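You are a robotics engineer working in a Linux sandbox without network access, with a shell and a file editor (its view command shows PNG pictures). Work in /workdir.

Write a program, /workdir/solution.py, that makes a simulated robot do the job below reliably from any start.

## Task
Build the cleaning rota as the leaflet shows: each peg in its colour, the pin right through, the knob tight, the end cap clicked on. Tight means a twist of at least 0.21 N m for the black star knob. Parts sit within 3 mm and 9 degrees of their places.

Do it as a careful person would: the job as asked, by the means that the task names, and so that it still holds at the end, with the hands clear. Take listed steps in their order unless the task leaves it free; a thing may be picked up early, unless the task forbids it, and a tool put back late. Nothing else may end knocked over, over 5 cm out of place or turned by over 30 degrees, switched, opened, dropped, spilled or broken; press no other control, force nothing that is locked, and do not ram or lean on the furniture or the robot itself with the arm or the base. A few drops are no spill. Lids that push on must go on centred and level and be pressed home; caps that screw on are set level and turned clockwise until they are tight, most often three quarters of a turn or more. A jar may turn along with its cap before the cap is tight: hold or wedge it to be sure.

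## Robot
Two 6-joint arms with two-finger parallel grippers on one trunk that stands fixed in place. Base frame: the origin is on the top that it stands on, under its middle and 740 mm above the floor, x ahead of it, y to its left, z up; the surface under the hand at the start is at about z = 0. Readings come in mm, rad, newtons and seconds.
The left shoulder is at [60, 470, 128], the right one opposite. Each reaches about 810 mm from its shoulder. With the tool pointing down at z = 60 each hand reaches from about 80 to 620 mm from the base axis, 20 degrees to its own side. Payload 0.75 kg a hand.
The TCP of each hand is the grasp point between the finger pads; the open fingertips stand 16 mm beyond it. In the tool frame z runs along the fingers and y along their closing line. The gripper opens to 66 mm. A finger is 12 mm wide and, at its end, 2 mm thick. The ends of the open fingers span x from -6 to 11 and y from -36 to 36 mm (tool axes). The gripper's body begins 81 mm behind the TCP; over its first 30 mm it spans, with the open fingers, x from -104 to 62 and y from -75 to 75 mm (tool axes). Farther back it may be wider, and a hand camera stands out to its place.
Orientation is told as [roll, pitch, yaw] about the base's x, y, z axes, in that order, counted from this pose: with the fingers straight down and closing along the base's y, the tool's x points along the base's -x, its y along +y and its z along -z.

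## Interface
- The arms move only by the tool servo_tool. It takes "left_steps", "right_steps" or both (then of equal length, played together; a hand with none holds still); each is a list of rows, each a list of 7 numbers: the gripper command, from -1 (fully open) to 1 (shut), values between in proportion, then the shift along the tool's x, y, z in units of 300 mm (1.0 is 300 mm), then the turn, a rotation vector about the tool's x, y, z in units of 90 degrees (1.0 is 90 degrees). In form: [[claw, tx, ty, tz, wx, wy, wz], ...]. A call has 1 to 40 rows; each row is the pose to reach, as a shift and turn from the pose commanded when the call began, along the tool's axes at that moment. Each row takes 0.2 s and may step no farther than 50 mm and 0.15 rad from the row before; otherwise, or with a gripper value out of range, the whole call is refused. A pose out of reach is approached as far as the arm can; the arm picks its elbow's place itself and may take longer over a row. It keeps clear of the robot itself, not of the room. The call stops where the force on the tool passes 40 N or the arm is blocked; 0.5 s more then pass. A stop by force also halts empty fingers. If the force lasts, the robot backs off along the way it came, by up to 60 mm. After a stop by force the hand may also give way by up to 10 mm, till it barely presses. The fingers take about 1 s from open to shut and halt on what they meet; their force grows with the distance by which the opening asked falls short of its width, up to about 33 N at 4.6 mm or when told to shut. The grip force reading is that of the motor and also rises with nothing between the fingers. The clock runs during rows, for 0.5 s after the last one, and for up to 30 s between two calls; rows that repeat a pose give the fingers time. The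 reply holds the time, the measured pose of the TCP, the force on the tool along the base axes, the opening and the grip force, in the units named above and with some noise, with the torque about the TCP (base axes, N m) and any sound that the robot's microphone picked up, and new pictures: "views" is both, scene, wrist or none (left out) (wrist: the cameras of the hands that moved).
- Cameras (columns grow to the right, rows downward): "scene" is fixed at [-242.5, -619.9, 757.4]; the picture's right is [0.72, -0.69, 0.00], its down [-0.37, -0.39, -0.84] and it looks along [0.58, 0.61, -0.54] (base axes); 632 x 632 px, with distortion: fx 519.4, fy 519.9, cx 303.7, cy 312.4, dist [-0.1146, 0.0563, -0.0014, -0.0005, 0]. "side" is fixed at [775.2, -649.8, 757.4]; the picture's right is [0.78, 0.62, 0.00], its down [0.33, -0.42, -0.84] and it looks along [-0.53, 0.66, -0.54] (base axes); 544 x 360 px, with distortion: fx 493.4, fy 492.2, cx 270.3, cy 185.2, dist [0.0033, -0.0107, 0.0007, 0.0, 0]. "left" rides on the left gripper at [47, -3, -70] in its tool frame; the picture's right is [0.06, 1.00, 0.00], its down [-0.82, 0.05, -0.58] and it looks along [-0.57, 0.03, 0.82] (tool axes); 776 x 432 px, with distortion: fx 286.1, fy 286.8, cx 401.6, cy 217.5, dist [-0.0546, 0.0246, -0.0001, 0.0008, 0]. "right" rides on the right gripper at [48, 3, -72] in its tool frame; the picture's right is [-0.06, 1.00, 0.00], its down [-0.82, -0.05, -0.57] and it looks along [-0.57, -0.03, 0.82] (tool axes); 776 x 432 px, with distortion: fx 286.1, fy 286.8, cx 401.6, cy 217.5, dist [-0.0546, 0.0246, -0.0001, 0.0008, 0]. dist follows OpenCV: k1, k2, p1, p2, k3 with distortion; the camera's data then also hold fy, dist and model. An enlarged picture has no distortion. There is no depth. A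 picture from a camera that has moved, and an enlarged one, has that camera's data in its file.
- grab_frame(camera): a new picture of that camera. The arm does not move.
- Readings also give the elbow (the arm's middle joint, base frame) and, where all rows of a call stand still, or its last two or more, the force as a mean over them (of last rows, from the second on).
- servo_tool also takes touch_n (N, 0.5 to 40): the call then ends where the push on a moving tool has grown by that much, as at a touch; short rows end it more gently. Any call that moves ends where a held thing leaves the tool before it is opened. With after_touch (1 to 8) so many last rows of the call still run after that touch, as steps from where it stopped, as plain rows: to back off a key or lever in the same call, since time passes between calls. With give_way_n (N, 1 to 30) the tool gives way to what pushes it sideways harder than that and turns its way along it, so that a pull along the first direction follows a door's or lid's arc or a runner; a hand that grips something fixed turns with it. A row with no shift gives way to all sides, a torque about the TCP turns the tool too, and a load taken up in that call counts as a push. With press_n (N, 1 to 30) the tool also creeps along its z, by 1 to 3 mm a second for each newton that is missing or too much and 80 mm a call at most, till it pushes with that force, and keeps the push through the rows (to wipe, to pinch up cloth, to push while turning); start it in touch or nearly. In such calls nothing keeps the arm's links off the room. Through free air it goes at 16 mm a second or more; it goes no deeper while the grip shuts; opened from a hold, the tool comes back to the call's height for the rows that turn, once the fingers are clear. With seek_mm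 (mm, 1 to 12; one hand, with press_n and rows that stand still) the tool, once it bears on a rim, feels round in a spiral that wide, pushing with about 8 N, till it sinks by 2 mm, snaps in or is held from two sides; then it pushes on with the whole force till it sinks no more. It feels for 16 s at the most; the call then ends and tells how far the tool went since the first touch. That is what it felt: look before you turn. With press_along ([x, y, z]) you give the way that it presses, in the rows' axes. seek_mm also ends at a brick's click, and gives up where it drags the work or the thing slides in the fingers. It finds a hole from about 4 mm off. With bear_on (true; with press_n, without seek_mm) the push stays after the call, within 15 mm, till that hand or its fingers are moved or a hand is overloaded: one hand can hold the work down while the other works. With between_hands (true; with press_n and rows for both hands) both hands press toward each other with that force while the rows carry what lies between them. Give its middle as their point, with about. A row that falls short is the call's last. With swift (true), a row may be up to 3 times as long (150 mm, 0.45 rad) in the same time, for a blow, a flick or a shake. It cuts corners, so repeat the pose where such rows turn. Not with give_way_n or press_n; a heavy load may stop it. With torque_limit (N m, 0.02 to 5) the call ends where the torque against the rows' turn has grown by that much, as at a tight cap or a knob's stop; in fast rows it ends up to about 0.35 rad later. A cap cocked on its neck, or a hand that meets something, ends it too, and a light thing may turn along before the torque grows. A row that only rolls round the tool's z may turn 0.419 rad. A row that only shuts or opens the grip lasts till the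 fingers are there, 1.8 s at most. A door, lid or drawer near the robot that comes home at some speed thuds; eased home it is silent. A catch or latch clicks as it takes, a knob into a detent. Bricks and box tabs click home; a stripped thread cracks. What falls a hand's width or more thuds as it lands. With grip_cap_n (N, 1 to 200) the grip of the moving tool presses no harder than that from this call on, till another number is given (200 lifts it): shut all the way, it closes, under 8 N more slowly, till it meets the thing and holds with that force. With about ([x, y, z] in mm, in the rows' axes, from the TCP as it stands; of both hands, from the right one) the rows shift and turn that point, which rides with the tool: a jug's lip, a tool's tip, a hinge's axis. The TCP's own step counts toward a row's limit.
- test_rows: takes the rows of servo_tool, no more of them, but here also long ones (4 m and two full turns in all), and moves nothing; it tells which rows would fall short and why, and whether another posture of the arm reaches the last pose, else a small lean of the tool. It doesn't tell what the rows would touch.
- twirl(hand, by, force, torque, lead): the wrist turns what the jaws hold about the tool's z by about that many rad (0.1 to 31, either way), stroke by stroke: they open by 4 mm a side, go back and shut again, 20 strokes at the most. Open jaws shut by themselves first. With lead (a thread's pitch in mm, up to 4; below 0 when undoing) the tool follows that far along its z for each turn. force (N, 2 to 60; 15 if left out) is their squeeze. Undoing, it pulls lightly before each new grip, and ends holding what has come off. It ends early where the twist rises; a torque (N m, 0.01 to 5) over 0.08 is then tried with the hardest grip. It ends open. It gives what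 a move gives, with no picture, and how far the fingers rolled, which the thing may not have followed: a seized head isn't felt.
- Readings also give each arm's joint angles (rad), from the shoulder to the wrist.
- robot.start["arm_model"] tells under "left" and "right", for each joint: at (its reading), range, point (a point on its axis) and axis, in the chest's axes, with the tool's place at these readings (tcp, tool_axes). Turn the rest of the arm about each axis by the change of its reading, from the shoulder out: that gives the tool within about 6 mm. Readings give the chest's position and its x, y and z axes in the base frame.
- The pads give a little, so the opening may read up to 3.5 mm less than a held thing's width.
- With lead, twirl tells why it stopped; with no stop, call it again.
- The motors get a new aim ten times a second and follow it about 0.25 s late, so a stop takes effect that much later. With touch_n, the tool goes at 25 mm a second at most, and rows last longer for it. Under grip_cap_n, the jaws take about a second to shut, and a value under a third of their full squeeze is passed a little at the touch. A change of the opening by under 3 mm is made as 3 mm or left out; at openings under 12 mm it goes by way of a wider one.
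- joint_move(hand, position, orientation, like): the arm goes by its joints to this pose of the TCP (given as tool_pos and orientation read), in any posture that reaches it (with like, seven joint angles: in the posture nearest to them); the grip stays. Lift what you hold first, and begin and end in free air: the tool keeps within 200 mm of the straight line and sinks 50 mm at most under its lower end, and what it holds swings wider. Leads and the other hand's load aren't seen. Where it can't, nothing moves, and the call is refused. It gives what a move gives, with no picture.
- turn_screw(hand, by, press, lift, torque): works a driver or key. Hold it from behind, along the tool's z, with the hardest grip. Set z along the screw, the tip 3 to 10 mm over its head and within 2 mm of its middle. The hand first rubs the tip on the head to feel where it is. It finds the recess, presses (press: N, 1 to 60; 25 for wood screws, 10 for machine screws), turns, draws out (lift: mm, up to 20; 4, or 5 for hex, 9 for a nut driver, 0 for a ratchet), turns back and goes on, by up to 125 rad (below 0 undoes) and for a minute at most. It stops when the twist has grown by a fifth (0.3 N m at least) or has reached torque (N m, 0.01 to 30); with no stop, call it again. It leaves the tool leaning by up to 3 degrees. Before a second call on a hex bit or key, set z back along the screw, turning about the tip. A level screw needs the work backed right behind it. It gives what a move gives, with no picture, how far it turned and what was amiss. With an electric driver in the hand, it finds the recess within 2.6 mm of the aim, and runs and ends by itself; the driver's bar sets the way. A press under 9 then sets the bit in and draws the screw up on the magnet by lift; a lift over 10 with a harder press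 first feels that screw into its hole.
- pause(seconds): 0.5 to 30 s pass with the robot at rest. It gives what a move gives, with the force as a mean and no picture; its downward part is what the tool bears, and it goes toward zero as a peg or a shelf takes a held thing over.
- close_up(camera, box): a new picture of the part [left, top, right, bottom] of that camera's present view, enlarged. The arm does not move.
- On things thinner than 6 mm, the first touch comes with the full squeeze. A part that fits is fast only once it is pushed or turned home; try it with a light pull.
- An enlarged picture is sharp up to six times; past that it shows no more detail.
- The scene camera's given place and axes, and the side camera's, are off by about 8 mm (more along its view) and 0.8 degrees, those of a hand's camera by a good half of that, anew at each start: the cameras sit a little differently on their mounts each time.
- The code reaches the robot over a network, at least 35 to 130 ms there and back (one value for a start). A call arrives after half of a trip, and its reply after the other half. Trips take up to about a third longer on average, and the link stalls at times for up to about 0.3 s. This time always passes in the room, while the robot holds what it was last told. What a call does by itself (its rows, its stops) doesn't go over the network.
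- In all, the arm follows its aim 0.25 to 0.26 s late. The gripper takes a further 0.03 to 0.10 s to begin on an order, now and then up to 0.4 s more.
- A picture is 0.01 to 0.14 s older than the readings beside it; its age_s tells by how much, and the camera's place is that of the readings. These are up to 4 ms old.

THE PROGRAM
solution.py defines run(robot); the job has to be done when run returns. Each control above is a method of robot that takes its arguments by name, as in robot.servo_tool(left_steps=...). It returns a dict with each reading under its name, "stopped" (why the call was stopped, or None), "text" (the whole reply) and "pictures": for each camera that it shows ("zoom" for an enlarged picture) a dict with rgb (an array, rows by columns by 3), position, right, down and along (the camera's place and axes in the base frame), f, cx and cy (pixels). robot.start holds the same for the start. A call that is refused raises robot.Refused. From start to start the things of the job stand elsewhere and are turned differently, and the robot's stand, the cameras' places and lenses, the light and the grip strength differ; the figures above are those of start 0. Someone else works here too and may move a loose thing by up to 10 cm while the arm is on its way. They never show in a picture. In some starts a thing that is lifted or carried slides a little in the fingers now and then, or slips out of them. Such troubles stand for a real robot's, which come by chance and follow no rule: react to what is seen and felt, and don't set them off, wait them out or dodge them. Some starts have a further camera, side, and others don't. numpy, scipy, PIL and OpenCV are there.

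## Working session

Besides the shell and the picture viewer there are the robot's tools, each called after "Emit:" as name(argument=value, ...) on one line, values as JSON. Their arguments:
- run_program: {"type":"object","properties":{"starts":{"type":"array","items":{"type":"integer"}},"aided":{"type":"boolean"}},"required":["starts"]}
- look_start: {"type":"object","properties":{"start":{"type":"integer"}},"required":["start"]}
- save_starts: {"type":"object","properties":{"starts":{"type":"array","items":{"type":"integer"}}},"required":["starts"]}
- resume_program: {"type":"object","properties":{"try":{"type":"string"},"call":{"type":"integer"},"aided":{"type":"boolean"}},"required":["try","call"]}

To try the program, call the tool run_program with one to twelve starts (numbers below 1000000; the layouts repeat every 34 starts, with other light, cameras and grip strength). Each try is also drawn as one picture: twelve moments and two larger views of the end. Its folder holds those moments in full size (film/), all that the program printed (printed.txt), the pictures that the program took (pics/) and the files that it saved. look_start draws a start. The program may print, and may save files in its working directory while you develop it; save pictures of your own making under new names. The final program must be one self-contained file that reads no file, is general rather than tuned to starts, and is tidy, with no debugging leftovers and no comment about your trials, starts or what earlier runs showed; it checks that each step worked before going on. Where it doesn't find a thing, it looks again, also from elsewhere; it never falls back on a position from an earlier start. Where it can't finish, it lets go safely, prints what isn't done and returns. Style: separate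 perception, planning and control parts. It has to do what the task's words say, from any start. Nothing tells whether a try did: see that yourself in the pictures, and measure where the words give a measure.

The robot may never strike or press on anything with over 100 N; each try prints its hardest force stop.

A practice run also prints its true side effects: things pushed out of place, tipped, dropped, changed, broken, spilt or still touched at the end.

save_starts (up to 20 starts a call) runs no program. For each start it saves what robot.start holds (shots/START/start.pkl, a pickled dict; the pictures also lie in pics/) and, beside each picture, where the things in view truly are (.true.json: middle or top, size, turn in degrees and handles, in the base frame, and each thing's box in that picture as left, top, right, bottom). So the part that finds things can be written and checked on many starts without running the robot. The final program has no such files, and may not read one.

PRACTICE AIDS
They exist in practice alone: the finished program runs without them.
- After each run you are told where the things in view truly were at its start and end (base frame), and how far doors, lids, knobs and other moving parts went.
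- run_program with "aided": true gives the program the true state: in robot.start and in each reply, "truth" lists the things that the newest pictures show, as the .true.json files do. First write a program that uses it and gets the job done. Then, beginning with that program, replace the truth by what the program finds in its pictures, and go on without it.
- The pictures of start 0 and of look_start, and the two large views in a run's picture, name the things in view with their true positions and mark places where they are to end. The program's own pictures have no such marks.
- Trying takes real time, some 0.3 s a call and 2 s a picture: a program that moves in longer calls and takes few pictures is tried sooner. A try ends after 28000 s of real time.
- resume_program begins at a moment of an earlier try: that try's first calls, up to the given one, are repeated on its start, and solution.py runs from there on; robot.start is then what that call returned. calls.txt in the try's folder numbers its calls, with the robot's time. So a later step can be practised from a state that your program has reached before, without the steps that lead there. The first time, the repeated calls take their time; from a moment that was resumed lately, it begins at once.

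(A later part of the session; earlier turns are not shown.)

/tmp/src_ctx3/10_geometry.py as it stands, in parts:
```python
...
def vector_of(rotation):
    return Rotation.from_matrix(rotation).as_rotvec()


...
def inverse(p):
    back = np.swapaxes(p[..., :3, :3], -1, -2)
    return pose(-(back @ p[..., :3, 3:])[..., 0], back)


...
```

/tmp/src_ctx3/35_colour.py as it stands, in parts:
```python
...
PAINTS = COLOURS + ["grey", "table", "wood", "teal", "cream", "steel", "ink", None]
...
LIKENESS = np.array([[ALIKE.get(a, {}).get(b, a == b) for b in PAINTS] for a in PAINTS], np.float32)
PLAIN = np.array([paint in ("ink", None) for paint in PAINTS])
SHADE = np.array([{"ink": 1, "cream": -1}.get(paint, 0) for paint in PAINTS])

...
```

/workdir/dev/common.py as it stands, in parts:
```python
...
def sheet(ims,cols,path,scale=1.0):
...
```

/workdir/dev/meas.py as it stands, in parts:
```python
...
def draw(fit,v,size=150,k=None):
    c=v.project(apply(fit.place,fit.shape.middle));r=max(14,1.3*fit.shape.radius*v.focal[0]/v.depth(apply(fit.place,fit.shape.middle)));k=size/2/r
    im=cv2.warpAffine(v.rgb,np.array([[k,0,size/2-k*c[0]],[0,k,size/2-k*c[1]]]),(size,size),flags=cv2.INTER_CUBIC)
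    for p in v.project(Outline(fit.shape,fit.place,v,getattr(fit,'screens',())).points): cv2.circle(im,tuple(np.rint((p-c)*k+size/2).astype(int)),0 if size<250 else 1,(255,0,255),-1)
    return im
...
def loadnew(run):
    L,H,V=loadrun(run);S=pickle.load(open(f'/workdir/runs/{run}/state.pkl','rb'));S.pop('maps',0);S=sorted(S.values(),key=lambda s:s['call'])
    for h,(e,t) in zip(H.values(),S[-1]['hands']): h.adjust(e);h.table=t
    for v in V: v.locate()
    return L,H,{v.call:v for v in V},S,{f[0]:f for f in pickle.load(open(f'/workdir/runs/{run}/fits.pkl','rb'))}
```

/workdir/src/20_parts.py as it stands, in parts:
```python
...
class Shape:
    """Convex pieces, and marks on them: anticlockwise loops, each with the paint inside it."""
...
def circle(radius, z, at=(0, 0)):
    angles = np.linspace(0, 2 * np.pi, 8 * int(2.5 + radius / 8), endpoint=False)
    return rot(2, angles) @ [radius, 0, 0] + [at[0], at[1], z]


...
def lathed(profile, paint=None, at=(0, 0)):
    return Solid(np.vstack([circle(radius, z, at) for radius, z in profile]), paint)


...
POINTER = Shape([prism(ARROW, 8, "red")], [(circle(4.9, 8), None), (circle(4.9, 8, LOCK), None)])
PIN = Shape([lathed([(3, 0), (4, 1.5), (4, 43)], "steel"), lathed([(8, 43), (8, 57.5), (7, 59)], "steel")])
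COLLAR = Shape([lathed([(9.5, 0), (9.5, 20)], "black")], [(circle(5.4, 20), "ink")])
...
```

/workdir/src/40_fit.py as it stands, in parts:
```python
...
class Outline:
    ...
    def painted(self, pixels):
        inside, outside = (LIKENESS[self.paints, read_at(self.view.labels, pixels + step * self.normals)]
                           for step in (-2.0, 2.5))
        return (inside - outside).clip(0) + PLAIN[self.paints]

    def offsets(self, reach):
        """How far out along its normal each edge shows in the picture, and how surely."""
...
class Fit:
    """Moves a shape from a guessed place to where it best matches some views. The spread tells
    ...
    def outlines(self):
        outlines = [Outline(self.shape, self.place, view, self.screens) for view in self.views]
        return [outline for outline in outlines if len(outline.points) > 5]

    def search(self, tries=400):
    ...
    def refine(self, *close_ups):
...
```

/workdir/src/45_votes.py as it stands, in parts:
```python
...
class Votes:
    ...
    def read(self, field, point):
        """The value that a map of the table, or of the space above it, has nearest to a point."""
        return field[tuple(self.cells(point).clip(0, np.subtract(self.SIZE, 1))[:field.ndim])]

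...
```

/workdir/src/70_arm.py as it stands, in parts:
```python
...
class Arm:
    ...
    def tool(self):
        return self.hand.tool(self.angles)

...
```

```bash
cd /workdir && sed -n 305,340p src/80_build.py; cat dev/build.sh dev/trace.py dev/xlib.py dev/resume.py; cut -c1-200 dev/res.py; cat dev/ev.py dev/tr.py
```

```text
    def build(self):
        """After every setback, frees the hand and takes stock of the table anew."""
        for _ in range(16):
            part = self.scene.board
            try:
                self.free_hand()
                self.survey()
                while part := self.next_part():
                    self.install(part)
                    upcoming = self.next_part()
                    if (upcoming is None or part.is_peg and not upcoming.is_peg) and self.inspect():
                        raise Setback("not everything has stayed in its place")
                return
            except Setback as setback:
                print(f"{part.name}: {setback}")
                TRACE("SETBACK", part.name, setback)  # DEV
                part.setbacks += 1
                if part.setbacks > GIVE_UP:
                    return

    def finish(self):
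        for step in (self.free_hand, lambda: self.go(PARKED)):
            with contextlib.suppress(Setback):
                step()
        undone = [part.name for part in self.scene.parts if not part.done]
        print("Not done: " + ", ".join(undone) if undone else "The rota is built.")


def run(robot):
    builder = Builder(robot)
    RESUME(builder)  # DEV
    builder.build()
    builder.finish()
#!/bin/bash
# usage: build.sh [extra files...]  (no extra: final)
cd /workdir; cat src/*.py "$@" > solution.py; python3 -m py_compile solution.py && wc -l solution.py

import pickle as _pk, time as _tm, traceback as _tb, os as _os, resource as _rs
from PIL import Image as _Im
TAG = ['']
_T = open('trace.txt', 'w'); _N = [0]; _ST = {}; _FITS = []
def _draw(fit, v, size=256):
    m = apply(fit.place, fit.shape.middle); c = v.project(m); r = min(330, max(20, 1.5*fit.shape.radius*v.focal[0]/max(v.depth(m), 30))); k = size/2/r
    c = np.clip(c, [r*.5, r*.5], v.size-r*.5)
    im = cv2.warpAffine(v.rgb, np.array([[k, 0, size/2-k*c[0]], [0, k, size/2-k*c[1]]]), (size, size), flags=cv2.INTER_CUBIC)
    for p in v.project(Outline(fit.shape, fit.place, v, fit.screens).points): cv2.circle(im, tuple(int(a) for a in np.rint((p-c)*k+size/2)), 0 if k < 1.5 else 1, (255, 0, 255), -1)
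    return im
def _fmt(a):
    if isinstance(a, Fit):
        _N[0] += 1
        if a.views:
            im = _draw(a, a.views[-1]); cv2.putText(im, '%d %.2f' % (_N[0], a.score), (3, 14), 0, 0.5, (0, 255, 255)); _FITS.append((_N[0], cv2.imencode('.jpg', im)[1], a.guess, a.place, [getattr(v, 'call', 0) for v in a.views]))
        return '#%d s%.2f v%.2f' % (_N[0], a.score, a.seen)
    if isinstance(a, (float, np.floating)): return '%.1f' % a
    if isinstance(a, np.ndarray): return '['+' '.join('%.1f' % x for x in a.ravel()).replace('-0.0', '0').replace(' 0.0', ' 0')+']'
    return str(a)
def TRACE(*a): _T.write('%d %s\n' % (len(LOG.log)-1, ' '.join(map(_fmt, a)))); _T.flush()
def _plain(th): return [s.corners for s in th.shape.solids], th.place
def STATE(b):
    sc = b.scene
    _ST[len(LOG.log)-1] = _pk.loads(_pk.dumps(dict(call=len(LOG.log)-1, arm=b.arms.index(b.arm),
        arms=[dict(aim=a.aim, slack=a.slack, asked_opening=a.asked_opening) for a in b.arms],
        load=b.load and (b.held.name, b.load.place), hands=[(h.errors, getattr(h, 'table', None)) for h in b.hands],
        parts={p.name: {k: v for k, v in vars(p).items() if k in ('place', 'score', 'built', 'done', 'handled', 'refuted', 'setbacks')} for p in sc.parts+sc.holders+[sc.board]},
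        fixed=[_plain(t) for t in sc.fixed], clutter=[_plain(t) for t in sc.clutter])))
    _ST['maps'] = sc.bare, sc.tidy
    return 't%.0f cpu%.0f' % (b.arm.reply['t'], _tm.process_time())
def RESUME(b):
    if _RES is None: return False
    S, maps = _RES['state'], _RES['maps']; sc = b.scene
    for a, d, (e, t) in zip(b.arms, S['arms'], S['hands']): a.note(LOG.now); vars(a).update(d); a.hand.adjust(e); a.hand.table = t
    b.arm = b.arms[S['arm']]
    for p in sc.parts+sc.holders+[sc.board]: vars(p).update(S['parts'][p.name])
    sc.fixed, sc.clutter = ([Thing(Shape([Solid(c) for c in cs]), pl) for cs, pl in S[k]] for k in ('fixed', 'clutter'))
    if S.get('load'): b.held = sc.named[S['load'][0]]; b.load = Thing(b.held.shape, S['load'][1])
    b.calibrated = True; b.surveys = 1
    if not _RES.get('survey'):
        def skip():
            del b.survey, b.free_hand
            if b.held: b.insert(b.held)
        b.survey = skip; b.free_hand = lambda: None
    sc.bare, sc.tidy = (m.astype(float) for m in maps)
    return True
_B = []; _bi = Builder.__init__
def _binit(s, *a): _bi(s, *a); _B.append(s)
Builder.__init__ = _binit
_vi = View.__init__
def _vinit(s, *a): _vi(s, *a); s.call = len(LOG.log)-1
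View.__init__ = _vinit
class _Log:
    def __init__(s, robot):
        s._r = robot; s.now = s.start = robot.start; s.Refused = robot.Refused
        if _RES: s.start = _RES['start']
        s.log = [('start', {}, s._strip(s.start), '')]
    def _strip(s, r):
        d = {k: v for k, v in r.items() if k != 'pictures'}
        d['pictures'] = {c: {k: v for k, v in p.items() if k != 'rgb'} for c, p in r.get('pictures', {}).items()}
        d['wall'] = _tm.time(); d['cpu'] = _tm.process_time()
        return d
    def __getattr__(s, name):
        f = getattr(s._r, name)
        def g(**kw):
            if _B: STATE(_B[0])
            r = f(**kw); s.log.append((name, kw, s._strip(r), TAG[0]))
            for k in r:
                if 'sound' in k or 'hear' in k: TRACE('SOUND', r[k])
            return r
        return g
_run = run
def run(robot):
    global LOG, _RES
    _RES = None
    if robot.start['t'] > 1:
        import base64, zlib
        _RES = _pk.loads(zlib.decompress(base64.b64decode(_RESUME)))
    LOG = _Log(robot)
    try: _run(LOG)
    except Exception: print(_tb.format_exc()[-400:]); TRACE('CRASH', _tb.format_exc())
    finally:
        TRACE('END cpu %.0f mem %d' % (_tm.process_time(), _rs.getrusage(0).ru_maxrss/1024))
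        _pk.dump(LOG.log, open('log.pkl', 'wb')); _ST['maps'] = [m.astype(np.float16) for m in _ST['maps']]; _pk.dump(_ST, open('state.pkl', 'wb')); _pk.dump(_FITS, open('fits.pkl', 'wb'))

def truth(name):
    for t in LOG.log[-1][2].get('truth', []):
        if name in t['name']: return '%s %d %d %d y%d t%d' % (name, *t['centre'], t['yaw'], t['tilt'])
    return name + ' -'
def extra(r): return ' / '.join(l for l in r['text'].split('\n') if not l.startswith(('left_', 'right_', 'chest', 't:', 'left joints')))[:400]
def force(arm): return np.array(arm.reply[arm.side + '_ft_force'])
def begin(robot):
    b = Builder(robot); RESUME(b); return b, b.arm
import sys,pickle,zlib,base64
run,call=sys.argv[1],int(sys.argv[2])
S=pickle.load(open(f'/workdir/runs/{run}/state.pkl','rb'));maps=S.pop('maps');L=pickle.load(open(f'/workdir/runs/{run}/log.pkl','rb'))
st=[s for s in S.values() if s['call']==call][0]
open('/workdir/dev/res.py','w').write('_RESUME = %r\n'%base64.b64encode(zlib.compress(pickle.dumps(dict(state=st,maps=maps,start=L[0][2],survey=len(sys.argv)>3)))))
t=L[call][2]['t'];print([l for l in open(f'/workdir/runs/{run}/calls.txt') if l[0].isdigit() and abs(float(l.split()[1])-t)<.06])
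_RESUME = b'eJzsfQt8FNX1f9AgaCwKFU1EeUkQSIC8s7OL3SmU+IAIEkVDRcIrASTII4rGVyIqUSGIBkWgCBRq+GOB0gZFI7sNRUFpifIDxEKlxoJJBdaCRtTg/zuz987s3J0lu5sls5Pc7/cT2Rxm7tz7veece+6dEIsilwx8NULG42V9FrSdUzC+YHKZ9DFy4vjp
import sys,pickle,re,numpy as np
def short(n):
    w=n.split();return w[0] if 'room' in n else w[-1]
for run in sys.argv[1:]:
    L=pickle.load(open(f'/workdir/runs/{run}/log.pkl','rb'));T={}
    for l in open(f'/workdir/runs/{run}/trace.txt'):
        m=re.match(r'(\d+) ([A-Z].*)',l)
        if m: T.setdefault(int(m[1]),[]).append(m[2])
    last={};cur='';print('==',run,end='');prev=''
    for n,(name,kw,r,tag) in enumerate(L):
        o=[]
        for t in r.get('truth',[]):
            k=short(t['name']);v=np.r_[t['centre'],t['yaw'],t['tilt']]
            if k in last and k!=cur:
                d=v-last[k][1];d[3]=(d[3]+180)%360-180
                if abs(d[:3]).max()>(2.5 if k in('disc','board') else 5) or (k in('disc','board') and abs(d[3])>1.5): o.append('%s(%d) %s'%(k,n-last[k][0],' '.join('%d'%x for x in d)))
                elif k in('disc','board'): last[k]=(n,last[k][1]);continue
            last[k]=(n,v)
        if o:
            h='right' if 'right_steps' in kw else 'left'
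            print('\n   %d [%s z%.0f w%.0f]'%(n,h[0],r[h+'_tool_pos'][2],r[h+'_width']),'; '.join(o),end='');prev='e'
        for s in T.get(n,[]):
            w=s.split()
            if w[0] in('SETBACK','STOP','SOUND','CRASH','END') or 'UNCONF' in s:
                print('\n%d %s'%(n,s[:75]),end='');prev='e'
                if w[0]=='SETBACK': cur=''
            elif w[0]!='SURVEY':
                cur=w[0].lower();w=[x for x in w if x!='PEG'];print(('\n' if prev!='p' else ' | ')+'%d %s %s%.0f%s'%(n,cur,w[1][0].upper(),float(w[2]),'>'*('relay' in s)),end='');prev='p'
    print()
import sys,pickle,numpy as np
L=pickle.load(open(f'/workdir/runs/{sys.argv[1]}/log.pkl','rb'));a,b=map(int,sys.argv[2].split('-'));last=None
for n,(name,kw,r,tag) in list(enumerate(L))[a:b+1]:
    h='right' if 'right_steps' in kw or kw.get('hand')=='right' else 'left'
    o=['%s %d %d %d y%d t%d'%(k,*t['centre'],t['yaw'],t['tilt']) for k in sys.argv[3:] for t in r.get('truth',[]) if k in t['name']]
    if o!=last or b-a<25: print(n,r.get(h+'_tool_pos'),r.get(h+'_ft_force'),r.get(h+'_width'),'|',' | '.join(o))
    last=o
```

```bash
cd /workdir && ls runs | tr '\n' ' '; ls runs/019_start0; df -h . | tail -1; cd dev && python3 ev.py 019_start0 019_start2 | cut -c1-260
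```

```text
003_start0 004_start0 004_start2 004_start5 005_start0 005_start1 005_start16 005_start17 005_start19 005_start2 005_start26 005_start27 005_start3 005_start4 005_start5 005_start8 006_start0 006_start4 007_start3 008_start3 008_start4 008_start5 009_start0 009_start24 009_start4 010_start0 011_start0 012_start0 013_start0 014_start0 015_start0 016_start0 017_start0 018_start0 019_start0 019_start1 019_start2 019_start3 calls.txt
film
film.png
fits.pkl
log.pkl
pics
printed.txt
solution.py
state.pkl
trace.txt
/dev/vda        252G  2.9G   79G   4% /
== 019_start0
49 spacer L0
51 SETBACK spacer it is not where it was
104 spacer L15 | 135 disc L0 | 165 pointer L15 | 192 pin R-87> | 211 pin L53 | 240 red L0 | 259 orange L0
   275 [l z79 w30] disc(1) 0 0 0 -3 0
277 yellow L0
   293 [l z80 w30] disc(1) 0 1 0 8 0; red(1) 50 43 0 28 133; orange(1) 7 4 2 -161 7
   294 [l z125 w30] disc(1) 0 -1 0 -7 0; red(1) -102 157 -30 -171 -43; orange(1) -7 -3 -2 -34 -7; pointer(1) 0 7 -1 -17 3; pin(1) 1 7 0 -6 0
   295 [l z126 w30] red(1) -44 38 0 0 0
   296 [l z169 w66] red(1) -18 16 0 -180 0
304 SETBACK yellow peg it is not in its place
365 pin L-15
374 SETBACK pin the fingers missed it
434 pin L-15
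438 SETBACK pin it is not where it was
498 SETBACK pin the fingers cannot get at it
500 END cpu 126 mem 562
== 019_start2
51 spacer R28 | 119 disc L0
129 STOP stopped in row 5 (left hand): the held thing left the tool; the comman
129 SETBACK disc stopped in row 5 (left hand): the held thing left the tool; th
180 disc L15 | 216 pointer L15 | 243 pin R53
   281 [r z107 w14] disc(1) 0 1 0 -2 1
307 red R37
   336 [r z75 w20] disc(1) -1 0 0 -3 -1
   341 [r z72 w20] disc(1) 0 0 1 2 4
   344 [r z72 w20] disc(1) 0 0 0 -3 0
   346 [r z72 w20] disc(1) 0 0 0 2 0
   352 [r z71 w20] disc(1) 0 0 0 -2 0
   354 [r z72 w20] disc(1) 0 0 0 2 0
   357 [r z71 w20] disc(1) 0 0 0 4 0
   360 [r z69 w20] disc(1) 0 0 0 -2 0
   362 [r z69 w20] disc(1) 0 0 0 3 0
368 SETBACK red peg it does not go in
   369 [r z150 w20] red(1) 1 3 83 0 0
   370 [r z99 w20] red(1) -194 -83 -59 83 -30
   371 [r z42 w20] red(1) -15 -28 -57 16 6
   373 [r z36 w20] red(1) 6 4 0 0 -10
   376 [r z21 w26] red(1) -22 0 -9 68 77
378 SETBACK board it did not stay where it was put
437 SETBACK pin the fingers cannot get at it
488 pin L15
   509 [l z110 w14] disc(1) 0 0 -1 2 -4
   513 [l z86 w14] disc(1) 1 0 0 -4 0
517 orange R-15
   531 [r z72 w20] disc(1) 0 1 0 -2 0
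547 yellow L0 | 569 green R-15
   603 [r z84 w30] disc(1) -1 0 0 5 0; orange(1) -4 86 8 67 90; yellow(1) 202 -162 -18 169 153
603 SOUND thud
   604 [r z132 w30] yellow(1) -37 2 -11 20 -57
605 blue R28
625 SETBACK blue peg the pose is out of reach
   626 [r z151 w20] blue(1) 1 0 61 0 -1
   627 [r z89 w20] blue(1) -92 -135 -65 -104 12
   628 [r z59 w20] blue(1) -12 -21 -29 -12 -2
   630 [r z47 w20] blue(1) -1 -7 -11 -1 -14
693 SETBACK pin the fingers cannot get at it
753 pin L45
756 SETBACK pin it is not where it was
757 END cpu 150 mem 554
```

```bash
cd /workdir/dev && python3 ev.py 009_start0 009_start24 009_start4 013_start0 014_start0 2>&1 | cut -c1-230 | head -70
```

```text
== 009_start0
51 spacer L0 | 79 disc L0 | 105 pointer L15 | 128 pin R-90 | 146 pin L53 | 168 red L0 | 186 orange L0 | 204 yellow L0 | 226 green L15 | 250 blue L15
   270 [l z74 w20] disc(1) 0 -1 0 -3 2; red(1) -21 -7 9 149 93; orange(1) -4 1 10 54 8; yellow(1) -1 -58 -4 -74 127
   271 [l z64 w19] red(1) -2 17 -2 -15 -3; orange(1) -222 -80 -39 105 74; yellow(1) -11 -47 -26 -27 -37; purple(1) -31 29 -9 62 90
   272 [l z64 w19] orange(1) -71 -156 -1 -17 8
   273 [l z64 w30] orange(1) -13 -30 -1 166 0
275 purple L0
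278 CRASH Traceback (most recent call last):
278 END cpu 43 mem 350
== 009_start24
51 spacer L0
67 CRASH Traceback (most recent call last):
67 END cpu 30 mem 305
== 009_start4
52 spacer L-15 | 76 disc L0 | 103 pointer L0
127 CRASH Traceback (most recent call last):
127 END cpu 33 mem 309
== 013_start0
   1 [l z81 w30] disc(1) 82 -255 26 -28 0; red(1) 51 273 16 -145 0; orange(1) -28 195 15 13 0; yellow(1) -25 149 15 -30 0; green(1) -68 384 21 -179 0; pointer(1) -136 -310 53 32 9; pin(1) -130 400 41 -180 -80
   6 [l z62 w19] purple(1) 1 0 24 0 1
   8 [l z86 w19] purple(1) 27 211 24 22 0
   14 [l z86 w19] purple(1) 1 0 16 0 0
   19 [l z69 w19] purple(1) 0 -1 -6 0 0
   20 [l z86 w19] purple(1) 1 1 17 0 0
   24 [l z73 w19] purple(1) 0 0 -6 0 0
   25 [l z70 w19] disc(1) 0 0 0 2 0
   26 [l z86 w19] purple(1) 1 0 16 0 0
   32 [l z85 w19] purple(1) 2 0 15 0 0
   37 [l z69 w19] purple(1) 0 0 -6 0 0
   38 [l z86 w19] purple(1) 1 0 18 0 0
   44 [l z87 w19] purple(1) 1 0 18 0 0
   49 [l z69 w19] purple(1) 0 0 -6 0 0
   50 [l z87 w19] disc(1) 0 0 0 2 0; purple(1) 1 0 18 0 0
   54 [l z74 w19] disc(1) 1 1 0 -4 2; red(1) -8 26 8 72 92; orange(1) -2 -5 11 -4 13
   55 [l z71 w19] red(1) 24 28 -1 -155 -1; yellow(1) 23 -86 -35 -133 72
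55 END cpu 3 mem 190
== 014_start0
   1 [l z81 w30] disc(1) 82 -255 26 -28 0; red(1) 51 273 16 -145 0; orange(1) -28 195 15 13 0; yellow(1) -25 149 15 -30 0; green(1) -68 384 21 -179 0; pointer(1) -136 -310 53 32 9; pin(1) -130 400 41 -180 -80
   6 [l z62 w19] purple(1) 0 -1 24 0 1
   8 [l z86 w19] purple(1) 28 212 24 22 -2
   13 [l z78 w27] purple(1) -1 0 -18 -2 0
   17 [l z85 w19] purple(1) 1 0 27 0 0
   22 [l z75 w27] purple(1) 2 0 -17 -4 -1
   26 [l z85 w19] purple(1) 1 0 28 0 1
   31 [l z76 w27] purple(1) 0 2 -17 9 0
   35 [l z84 w19] purple(1) 1 1 27 0 1
   40 [l z74 w27] red(1) 32 -29 -13 94 89; purple(1) -1 -1 -14 -8 6
40 END cpu 2 mem 190
```

```bash
cd /workdir/dev && cat fits.py; awk '$1>=137 && $1<=200' ../runs/019_start1/trace.txt | cut -c1-150 | head -60
```

```text
import sys;from common import *
ims=[]
for a in sys.argv[1:]:
    if 'start' in a: F={f[0]:f for f in pickle.load(open(f'/workdir/runs/{a}/fits.pkl','rb'))};continue
    r=list(map(int,a.split('-')));ims+=[cv2.imdecode(F[k][1],1) for k in range(r[0],r[-1]+1) if k in F]
sheet(ims,min(6,len(ims)),'/tmp/a.png')
137   track pointer #31 s0.84 v0.87 [0.3 0 -1.4 -5.1 -6.6 0.2]
137 PIN left 45.0 1.6  t258 cpu37
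139   track pin #32 s0.44 v0.80 [0.9 -1.3 0 0 0 -1.0]
145   shut 14.6 [1.5 -3.3 0.3] [-0.3 0 -0.9]
147   held #33 s0.45 v0.28 [-0.6 0.2 -0.1 -0.4 -0.4 -0.4] or #34 s0.35 v0.41 [-2.9 0.1 1.1 0 -4.7 0]
150   held #35 s0.23 v0.29 [-0.5 0 -0.3 -0.2 -0.2 -0.2] or #36 s0.24 v0.28 [-1.4 0.3 0.2 0.2 0.8 0.1]
150   track board #37 s0.81 v0.28 [-0.4 0.3 0 0 0 0.1]
150   track disc #38 s0.82 v0.21 [-0.4 0.5 -0.1 0 0 -0.1]
150   track pointer #39 s0.86 v0.32 [-0.2 -0.1 -0.1 -0.2 0.2 -0.3]
153   held #40 s0.25 v0.28 [-0.1 0 0 -0.1 -0.2 -0.1] SLID #41 s0.44 v0.24 [-0.3 0 2.2 -0.1 4.3 -0.1]
153    zoom #42 s0.46 v0.51 [0 -0.1 0.4 0 0.5 0.1]
153   track board #43 s0.81 v0.24 [0.0 -0.4 -0.2 0 0 -0.1]
153   track disc #44 s0.81 v0.19 [0.1 0.3 0.1 0 0 0.1]
153    zoom #45 s0.83 v0.27 [0.0 0.3 0.2 0 0 0.1]
153   track pointer #46 s0.84 v0.44 [0.1 0.2 -0.6 1.4 0.7 0.8]
153   lined [5.1 0.3 -2.9] [-1.2 -4.9 0.2]
154   down 45 [-0.3 0.4 -2.4] -1.7
156   held #47 s0.42 v0.22 [0.0 0 -0.1 0 0 0] or #48 s0.42 v0.24 [-0.2 0 -0.2 0 -0.7 0]
156   track board #49 s0.80 v0.26 [-0.2 0.3 0.2 -0.1 0 0]
156   track disc #50 s0.80 v0.20 [0 -0.2 -0.2 0 0 -0.1]
156   track pointer #51 s0.83 v0.34 [-0.1 -0.2 -0.3 0.5 0.8 -0.1]
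159   held #52 s0.41 v0.23 [-0.1 0 -0.1 -0.1 -0.2 -0.1] or #53 s0.39 v0.25 [-0.3 0 0 0 -0.7 0]
159    zoom #54 s0.39 v0.53 [0 0 0.2 0 0.2 0]
159   track board #55 s0.81 v0.28 [0.1 0 -0.2 0 0 0.1]
159   track disc #56 s0.83 v0.24 [0 -0.1 -0.1 0 0 0]
159    zoom #57 s0.83 v0.34 [-0.1 -0.1 0 0 0 0]
159   track pointer #58 s0.85 v0.29 [0.0 -0.1 0.1 -0.1 -0.6 -0.1]
159   lined [2.0 -0.6 -5.8] [0 -0.1 -0.2]
160   down 45 [-0.5 -0.3 -0.7] 0.3
161   down 42.5 [-0.4 0.1 -0.2] 2.7
162   down 38.5 [-0.3 0.4 0.3] 3.4
163   down 32.6 [-0.4 0.4 -3.0] 10.8
165   held #59 s0.41 v0.25 [-0.2 0 -0.2 0 -0.6 0] or #60 s0.40 v0.25 [-0.2 0 -0.2 0 -0.7 0]
165   track board #61 s0.81 v0.30 [0.2 0 0 0 0 0]
165   track disc #62 s0.83 v0.23 [0.5 0 0 0 0 -0.2]
165   track pointer #63 s0.86 v0.32 [-0.1 0.2 0 -0.4 0.5 0]
168   held #64 s0.39 v0.25 [0 0 0 -0.1 -0.1 -0.1] or #65 s0.39 v0.25 [0 0 0 -0.1 -0.1 -0.1]
168    zoom #66 s0.38 v0.52 [0.3 0 0.1 0 0.7 0]
168   track board #67 s0.82 v0.30 [-0.2 0.1 0.1 0 0 0]
168   track disc #68 s0.83 v0.25 [0 0 0 0 0 0]
168    zoom #69 s0.83 v0.36 [-0.1 0 0.1 0 0 0]
168   track pointer #70 s0.82 v0.32 [0.0 -0.1 -0.1 0.2 0.2 0.1]
168   lined [-0.7 1.0 -7.0] [0 -0.3 0.3]
169   down 45 [0.0 0.3 -0.1] 4.0
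170   down 42.5 [1.0 0.2 0.1] 3.2
171   down 38.5 [-0.4 -0.2 -0.4] 3.7
172   down 32.6 [-0.2 -0.1 -2.4] 11.1
174   held #71 s0.38 v0.23 [0 0 -0.1 0 -0.2 0] or #72 s0.40 v0.25 [-0.3 0 -0.1 0 -0.7 0]
174   track board #73 s0.80 v0.29 [0 0.1 0 0 0 0]
174   track disc #74 s0.82 v0.22 [0.6 -0.2 -0.1 0 0 -0.1]
174   track pointer #75 s0.86 v0.31 [0 -0.2 -0.1 -0.1 -0.6 0.5]
177   held #76 s0.39 v0.23 [0 0 0 0 -0.1 0] or #77 s0.39 v0.23 [2.2 0 -3.2 -0.1 -1.0 -0.1]
177    zoom #78 s0.38 v0.52 [0.1 0 0.1 0 0.3 0]
177   track board #79 s0.82 v0.29 [0.0 -0.2 -0.2 0 0 0]
177   track disc #80 s0.82 v0.24 [0.0 0 0 0 0 0]
177    zoom #81 s0.84 v0.34 [0 0 0.1 0 0 0]
177   track pointer #82 s0.86 v0.31 [0.0 -0.1 -0.1 -0.5 0.4 0.3]
177   lined [1.1 0.4 -6.1] [-0.1 -0.3 -0.3]
178   down 45 [-0.1 0 -0.8] 0.2
179   down 42.5 [0.4 -0.5 0] 2.0
```

```bash
cd /workdir/dev && python3 fits.py 019_start1 32-33 35 40-42 54 66; cat meas.py | head -60; cat common.py
```

```text
from lib import *
mask=np.full((432,776),1,np.uint8)
cv2.fillPoly(mask,[np.array([[0,212],[322,140],[330,200],[246,432],[0,432]]),np.array([[776,225],[470,145],[460,210],[570,432],[776,432]])],0)
def get(run):
    L,H,V=loadrun(run);f=f'cal_{run}.npy'
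    if not os.path.exists(f):
        W=[v for v in V if not v.zoom and v.tag not in('fingers','own')]
        for v in W: v.free=mask
        T=calibrate(list(H.values()),W);P,m=T.cross();np.save(f,[h.errors for h in H.values()])
        b=truth(int(run.split('start')[1])%34)['rota board'];Q=(P-b['centre'])@rot(2,np.radians(b['yaw']));ok=(abs(Q[:,:2])<105).all(1)&(abs(P[:,2]-18)<6)
        A=np.c_[P[ok,:2]-b['centre'][:2],np.ones(ok.sum())];z=P[ok,2];w=np.ones(len(z))
        for k in range(9): c=np.linalg.lstsq(A*w[:,None],z*w,rcond=None)[0];w=1/np.sqrt(0.1+(A@c-z)**2)
        print(len(P),'%.2f'%(np.median(abs(m))*286),'board',ok.sum(),c*[1e3,1e3,1],np.median(P[abs(P[:,2])<3,2]))
        for h in H.values(): print('   ',np.degrees(h.offset),np.degrees(h.sag),(h.errors*h.SPREAD)[12:15],h.errors[15:]*.5)
    for h,e in zip(H.values(),np.load(f)): h.adjust(e)
    for v in V: v.locate()
    return L,H,V
def rect(v,O,ex,ey,xr,yr,s,step=5,gamma=0.7):
    x=np.arange(xr[0],xr[1],1/s);y=np.arange(yr[1],yr[0],-1/s)
    P=np.array(O,float)+x[None,:,None]*np.array(ex)+y[:,None,None]*np.array(ey)
    uv=v.project(P).astype(np.float32);im=(255*(cv2.remap(v.rgb,uv[...,0],uv[...,1],cv2.INTER_CUBIC)/255)**gamma).astype(np.uint8);g=im.copy()
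    for a in range(int(np.ceil(xr[0]/step))*step,int(xr[1]),step):
        c=int(round((a-xr[0])*s));cv2.line(g,(c,0),(c,9999),(0,255,255));cv2.putText(im,str(a),(c,10),0,0.35,(255,0,255))
    for a in range(int(np.ceil(yr[0]/step))*step,int(yr[1]),step):
        c=int(round((yr[1]-a)*s));cv2.line(g,(0,c),(9999,c),(0,255,255));cv2.putText(im,str(a),(0,c),0,0.35,(255,0,255))
    return cv2.addWeighted(im,.75,g,.25,0)
if __name__=='__main__':
    get('006_start4')
    L,H,V=get('006_start0')
    F=[v for v in V if v.tag=='fingers']
    ims=[]
    for k,ax in ((0,0),(1,1),(2,1)):
        T=F[4*k].tool;ims.append(rect(F[4*k+2],T[:3,3]+(T[:3,1]*-36 if k==0 else 0),T[:3,ax],T[:3,2],(-115,115),(-150,30),2.3,10,0.45))
    for k,ax in ((0,0),(1,1),(2,1)):
        T=F[4*k].tool;ims.append(rect(F[4*k+3],T[:3,3]+(T[:3,1]*-36 if k==0 else 0),T[:3,ax],T[:3,2],(-55,55),(-50,25),4.8,5,0.45))
    sheet(ims,3,'/tmp/a.png')
def shape_of(n):
    k=n.split()[-1];return PEGS[n.split()[0]] if k=='peg' else globals()[k.upper()]
def true_places(t):
    sh=shape_of(t['name']);c=np.array(t['centre']);y=np.radians(t['yaw']);a=np.radians(t['tilt'])
    Rs=[rot(2,y)@rot(0,a)] if t['tilt'] in(0,180) else [rot(2,y+k*np.pi/6)@rot(0,a) for k in range(12)]
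    out=[pose(c-R@sh.middle,R) for R in Rs]
    if t['tilt']==0: out[0][2,3]=t['foot_top_z'][0]
    return out
def draw(fit,v,size=150,k=None):
    c=v.project(apply(fit.place,fit.shape.middle));r=max(14,1.3*fit.shape.radius*v.focal[0]/v.depth(apply(fit.place,fit.shape.middle)));k=size/2/r
    im=cv2.warpAffine(v.rgb,np.array([[k,0,size/2-k*c[0]],[0,k,size/2-k*c[1]]]),(size,size),flags=cv2.INTER_CUBIC)
    for p in v.project(Outline(fit.shape,fit.place,v,getattr(fit,'screens',())).points): cv2.circle(im,tuple(np.rint((p-c)*k+size/2).astype(int)),0 if size<250 else 1,(255,0,255),-1)
    return im
PAL=np.array([(255,0,0),(255,140,0),(255,255,0),(0,200,0),(0,0,255),(160,0,200),(0,0,0),(255,255,255),(150,150,150),(90,120,90),(140,90,40),(0,170,190)],np.uint8)
def getc(run):
    L,H,V=get(run)
    for n,h in H.items(): h.table=table_colour([v for v in V if v.side==n and v.tag=='survey'])
    for v in V:
        if v.zoom: v.labels=name_colours(v.rgb,v.hand.table*.77)
    return L,H,V
def loadnew(run):
    L,H,V=loadrun(run);S=pickle.load(open(f'/workdir/runs/{run}/state.pkl','rb'));S.pop('maps',0);S=sorted(S.values(),key=lambda s:s['call'])
    for h,(e,t) in zip(H.values(),S[-1]['hands']): h.adjust(e);h.table=t
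    for v in V: v.locate()
import json,glob,pickle,numpy as np,cv2
from PIL import Image
def truth(s):
    T={}
    for f in sorted(glob.glob(f'/workdir/shots/{s}/pics/*.true.json')):
        for t in json.load(open(f))['things']: T[t['name']]=t
    return T
def start(s): return pickle.load(open(f'/workdir/shots/{s}/start.pkl','rb'))
def proj(p,X):
    X=np.asarray(X,float); d=X-p['position']
    x=d@p['right'];y=d@p['down'];z=d@p['along']
    x=x/z;y=y/z
    if 'dist' in p:
        k1,k2,p1,p2,k3=p['dist']; r=x*x+y*y; g=1+k1*r+k2*r*r+k3*r**3
        x,y=x*g+2*p1*x*y+p2*(r+2*x*x),y*g+p1*(r+2*y*y)+2*p2*x*y
    return np.stack([p['f']*x+p['cx'],p.get('fy',p['f'])*y+p['cy']],-1)
def sheet(ims,cols,path,scale=1.0):
    ims=[np.asarray(i) for i in ims]
    if scale!=1: ims=[cv2.resize(i,None,fx=scale,fy=scale,interpolation=cv2.INTER_AREA if scale<1 else cv2.INTER_CUBIC) for i in ims]
    h=max(i.shape[0] for i in ims);w=max(i.shape[1] for i in ims)
    rows=(len(ims)+cols-1)//cols
    W=np.zeros((rows*h,cols*w,3),np.uint8)
    for k,i in enumerate(ims):
        if i.ndim==2: i=np.dstack([i]*3)
        W[(k//cols)*h:(k//cols)*h+i.shape[0],(k%cols)*w:(k%cols)*w+i.shape[1]]=i[...,:3]
    Image.fromarray(W).save(path)
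```

View /tmp/a.png

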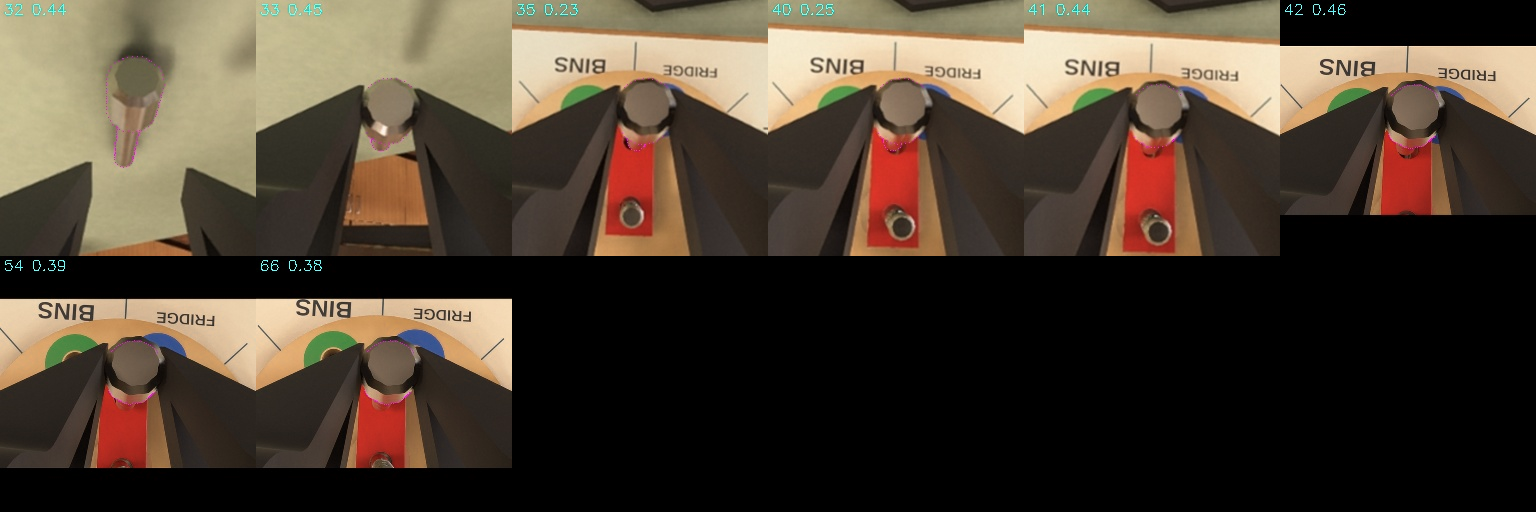

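```bash
cd /workdir/dev && cat lib.py; tail -5 meas.py; cat > t50.py <<'E'
from meas import *
ims=[]
for run,calls in (('019_start0',(192,240)),('019_start1',(137,160)),('019_start2',(243,270)),('019_start3',(150,200))):
    L,H,V,S=loadnew(run)[:4]
    Z=[v for v in V if v.zoom and calls[0]<v.call<calls[1]]
    v=Z[0];ims.append(v.rgb[60:436,200:576]);print(run,v.call)
sheet(ims,4,'/tmp/a.png')
E
python3 t50.py
```

```text
import glob,os,sys,time
def TRACE(*a): pass
for f in sorted(glob.glob('/workdir/src/*.py')): exec(compile(open(f).read(),f,'exec'))
from common import *
np.set_printoptions(precision=2,suppress=True,linewidth=170)
def mkhands(d):
    H={}
    for h in ('left','right'):
        c=Chain(d['arm_model'][h],d['chest position'])
        q=c.read(d[h+'_joint angles'],d[h+'_tool_pos'],d[h+'_orientation']);p=d['pictures'][h]
        H[h]=HandModel(c,inverse(c.forward(q))@pose(p['position'],Rotation.from_matrix(np.c_[p['right'],p['down'],p['along']]).as_matrix()))
    return H
def loadrun(run,tags=None):
    L=pickle.load(open(f'/workdir/runs/{run}/log.pkl','rb'));H=mkhands(L[0][2])
    files={c:sorted(glob.glob(f'/workdir/runs/{run}/pics/*_{c}.png'),key=lambda f:int(os.path.basename(f).split('_')[0])) for c in ('left','right','zoom','scene','side')}
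    V=[];last=None
    for c in files:
        k=sum(c in r['pictures'] for _,_,r,_ in L);files[c]=files[c][len(files[c])-k:] if k else []
    for n,(name,kw,r,tag) in enumerate(L):
        if 'left_tool_pos' in r: last=r
        for c,p in r['pictures'].items():
            f=files[c].pop(0) if files[c] else None;h=kw['camera'] if c=='zoom' else c
            if f and h in H and (tags is None or tag in tags) and name!='start':
                q=H[h].chain.read(last[h+'_joint angles'],last[h+'_tool_pos'],last[h+'_orientation'])
                v=View(dict(p,rgb=np.array(Image.open(f))[...,:3]),H[h],q,last[h+'_width']);v.tag=tag;v.side=h;v.file=f;v.call=n;v.zoom=c=='zoom';v.exposure=.77 if v.zoom else 1;V.append(v)
    return L,H,V
def loadnew(run):
    L,H,V=loadrun(run);S=pickle.load(open(f'/workdir/runs/{run}/state.pkl','rb'));S.pop('maps',0);S=sorted(S.values(),key=lambda s:s['call'])
    for h,(e,t) in zip(H.values(),S[-1]['hands']): h.adjust(e);h.table=t
    for v in V: v.locate()
    return L,H,{v.call:v for v in V},S,{f[0]:f for f in pickle.load(open(f'/workdir/runs/{run}/fits.pkl','rb'))}Traceback (most recent call last):
  File "/workdir/dev/t50.py", line 5, in <module>
    Z=[v for v in V if v.zoom and calls[0]<v.call<calls[1]]
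                       ^^^^^^
AttributeError: 'int' object has no attribute 'zoom'
```

```bash
cd /workdir/dev && sed -i 's/for v in V if/for v in V.values() if/' t50.py && python3 t50.py
```

```text
019_start0 228
019_start1 153
019_start2 259
019_start3 184
```

View /tmp/a.png

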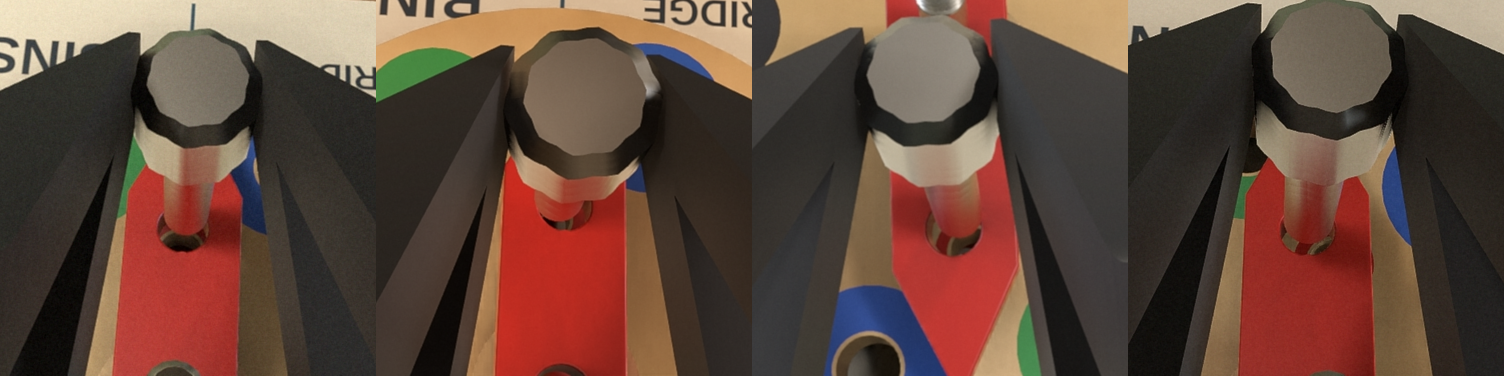

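```bash
cd /workdir && python3 - <<'E'
import re
def sub(f,a,b):
    s=open(f).read();assert s.count(a)==1,(f,a,s.count(a));open(f,'w').write(s.replace(a,b))
sub('src/20_parts.py','''PIN = Shape([lathed([(3, 0), (4, 1.5), (4, 43)], "steel"), lathed([(8, 43), (8, 57.5), (7, 59)], "steel")])''',
'''PIN = Shape([lathed([(3, 0), (3.95, 1.2), (3.95, 43)], "steel"), lathed([(7.85, 57.4), (6.25, 59)], "steel"),
             lathed([(7.85, 43), (7.85, 57.4)], "steel")], [(circle(6.25, 59), None)])''')
sub('src/35_colour.py','''PLAIN = np.array([paint in ("ink", None) for paint in PAINTS])''','''PLAIN = np.array([paint in ("ink", None) for paint in PAINTS])
UNPAINTED = PLAIN + 0.6 * np.array([paint == "steel" for paint in PAINTS])''')
sub('src/40_fit.py','''return (inside - outside).clip(0) + PLAIN[self.paints]''','''return np.maximum(inside - outside, UNPAINTED[self.paints])''')
E
cat dev/sub.py; cd dev; cat > t50.py <<'E'
from meas import *
ims=[]
for run,calls in (('019_start0',(192,240)),('019_start1',(137,160)),('019_start2',(243,270)),('019_start3',(150,200))):
    L,H,V,S,F=loadnew(run);S={s['call']:s for s in S}
    Z=[v for v in V.values() if v.zoom and calls[0]<v.call<calls[1]]
    z=Z[0];c=z.call
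    while S[c-1]['load']: c-=1
    held=S[c]['load'][1];print(run,c,z.call)
    for v in [v for v in V.values() if c<v.call<=z.call]:
        sp=[2,.5,2,1,4,1]
        f=Fit(PIN,v.tool@held,[v],sp,v.tool[:3,:3]).search().refine();p=inverse(v.tool)@f.place
        print('  ',v.call,v.zoom,'%.2f'%f.score,f.twist*sp,'tip',(inverse(held)@p)[:3,3],held[:3,:3].T@[0,1,0])
        if v.zoom or v.call<c+4: ims.append(draw(f,v,380))
sheet(ims,4,'/tmp/a.png')
E
python3 t50.py
```

```text
def sub(p,*pairs):
    s=open(p).read()
    for a,b in zip(pairs[::2],pairs[1::2]):
        assert a in s,(p,a); s=s.replace(a,b)
    open(p,'w').write(s)
019_start0 220 228
   222 False 0.58 [-1.4   0.69  2.06 -0.38 -0.   -0.61] tip [-0.79 -1.08 -2.35] [-0.96 -0.27  0.  ]
   225 False 0.59 [-2.31  0.58  3.15 -0.25 -0.54 -0.58] tip [-0.63 -1.09 -3.73] [-0.96 -0.27  0.  ]
   227 False 0.56 [-2.28  0.66  3.05 -0.28 -0.62 -0.69] tip [-0.78 -1.03 -3.64] [-0.96 -0.27  0.  ]
   228 True 0.51 [-3.25  0.64  3.85 -0.23 -1.92 -0.72] tip [-0.93 -0.44 -4.89] [-0.96 -0.27  0.  ]
019_start1 145 153
   147 False 0.55 [-0.38  0.18 -0.49 -0.57 -0.55 -0.28] tip [-0.49  0.9   0.08] [-1. -0.  0.]
   150 False 0.57 [-0.5  -1.15  1.6   1.5   1.26  1.46] tip [ 2.23 -1.42 -1.46] [-1. -0.  0.]
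   152 False 0.55 [-0.79  0.13 -0.83 -0.46 -1.69 -0.27] tip [-0.4   2.02  0.05] [-1. -0.  0.]
   153 True 0.45 [-0.93  0.08 -0.53 -0.15 -1.69 -0.3 ] tip [-0.25  1.9  -0.26] [-1. -0.  0.]
019_start2 250 259
   252 False 0.66 [-2.08  0.02  3.58 -0.19 -0.03 -0.3 ] tip [-0.2  -1.6  -3.81] [-1. -0. -0.]
   256 False 0.56 [-1.96  0.11  2.86 -0.39 -0.77 -0.33] tip [-0.35 -0.71 -3.28] [-1. -0. -0.]
   258 False 0.54 [-1.45 -0.03  2.43 -0.12 -0.17 -0.05] tip [-0.02 -0.99 -2.62] [-1. -0. -0.]
   259 True 0.47 [-2.26  0.23  2.41 -0.42 -2.09 -0.7 ] tip [-0.65  0.5  -3.23] [-1. -0. -0.]
019_start3 176 184
   178 False 0.52 [-1.69 -0.36  2.68  0.05 -0.66 -0.04] tip [ 0.72 -0.49 -2.96] [-0.86 -0.5  -0.01]
   181 False 0.52 [-1.91 -0.3   3.04  0.   -0.69 -0.03] tip [ 0.73 -0.65 -3.35] [-0.86 -0.5  -0.01]
   183 False 0.54 [-2.47 -0.49  2.51  0.22 -2.85  0.22] tip [ 0.1   1.15 -3.44] [-0.86 -0.5  -0.01]
   184 True 0.43 [-1.76 -0.47  1.34  0.66 -2.4   0.36] tip [ 0.11  1.47 -2.18] [-0.86 -0.5  -0.01]
```

View /tmp/a.png

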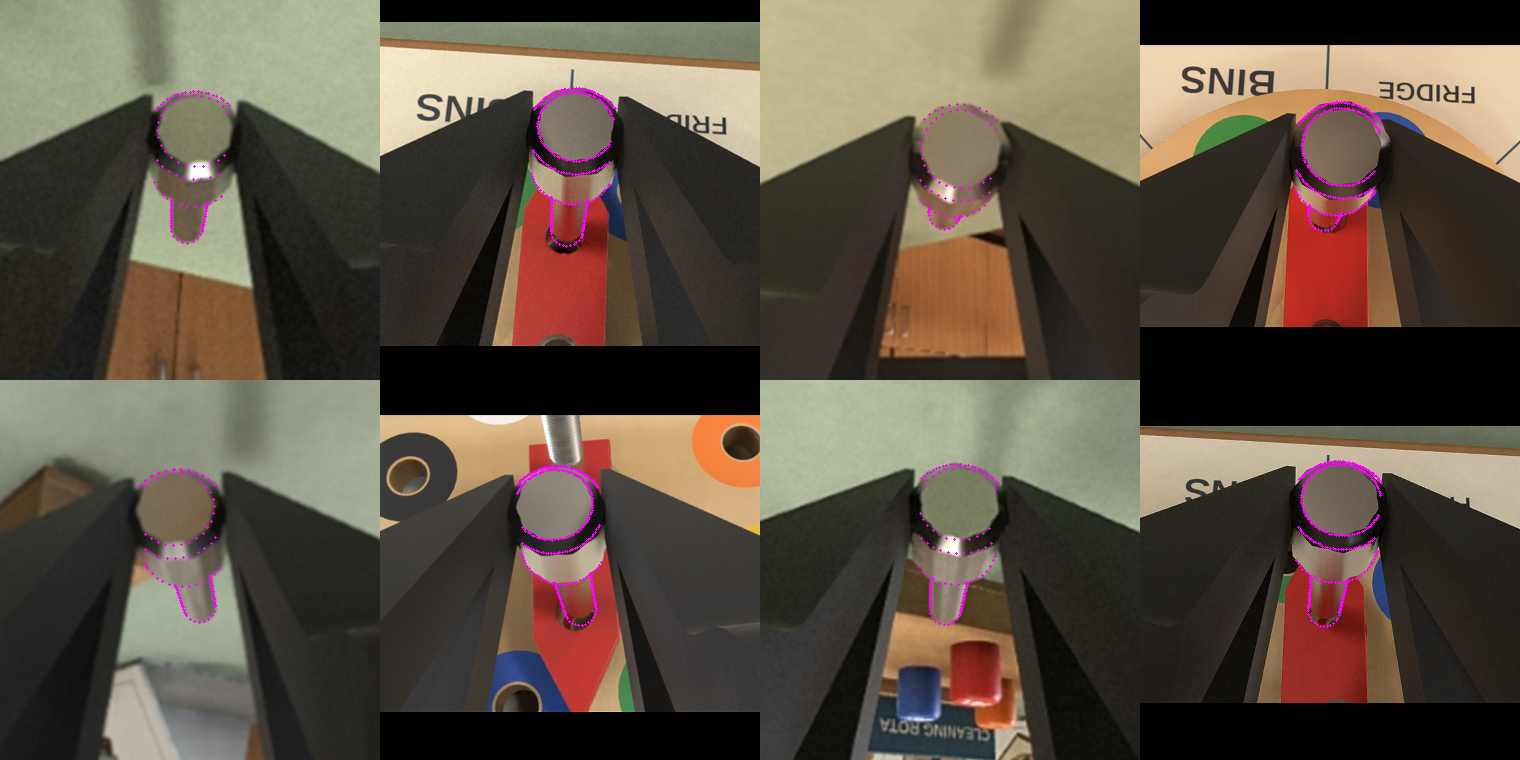

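```bash
cd /workdir/dev; cat > t51.py <<'E'
from meas import *
from scipy.optimize import minimize
C=[]
for run,calls in (('019_start0',(192,240)),('019_start1',(137,160)),('019_start2',(243,270)),('019_start3',(150,200))):
    L,H,V,S,F=loadnew(run);S={s['call']:s for s in S}
    Z=[v for v in V.values() if v.zoom and calls[0]<v.call<calls[1]]
    z=Z[0];c=z.call
    while S[c-1]['load']: c-=1
    held=S[c]['load'][1];sp=[2,.5,2,1,4,1]
    C.append((z,Fit(PIN,z.tool@held,[z],sp,z.tool[:3,:3]).search().refine().place,z.tool@held))
def mk(x):
    rt,c,h,rs,tr,tc=x
    return Shape([lathed([(tr,0),(rs,tc),(rs,59-h)],'steel'),lathed([(7.85,59-c),(rt,59)],'steel'),lathed([(7.85,59-h),(7.85,59-c)],'steel')],[(circle(rt,59),None)])
def cost(x,show=False):
    sh=mk(x);t=0;ims=[]
    for z,p,p0 in C:
        f=Fit(sh,p,[z],sp,z.tool[:3,:3]).refine().refine();o=f.outlines()[0];d,m=o.offsets(4);t+=(m/(1+(d/1.5)**2)).mean()
        if show: print((inverse(p0)@f.place)[:3,3],np.degrees(vector_of((inverse(p0)@f.place)[:3,:3])),f.score);ims.append(draw(f,z,760)[150:560,230:530])
    if show: sheet(ims,4,'/tmp/a.png')
    return -t
x=np.array([6.1,1.9,16,3.9,3,1.2]);r=minimize(cost,x,method='Nelder-Mead',options=dict(maxfev=150,initial_simplex=np.vstack([x,x+np.diag([.2,.3,-.7,.15,.3,.5])])));print(r.x,r.fun,cost([6.25,1.6,16,3.95,3,1.2]));cost(r.x,True)
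E
python3 t51.py
```

```text
[ 5.9   1.87 16.29  4.07  3.42  1.08] -2.2147770491799377 -1.8234129800861514
[-0.65 -1.29 -2.65] [-0.2   0.77  0.39] 0.5743457855565305
[-0.42  1.05  1.64] [ 0.32  0.76 -0.12] 0.5334346254022404
[-0.23 -1.41 -2.13] [-0.48  0.19 -0.39] 0.5416655167628531
[ 0.19  1.48 -1.15] [1.82 0.54 0.52] 0.4731034943238005
```

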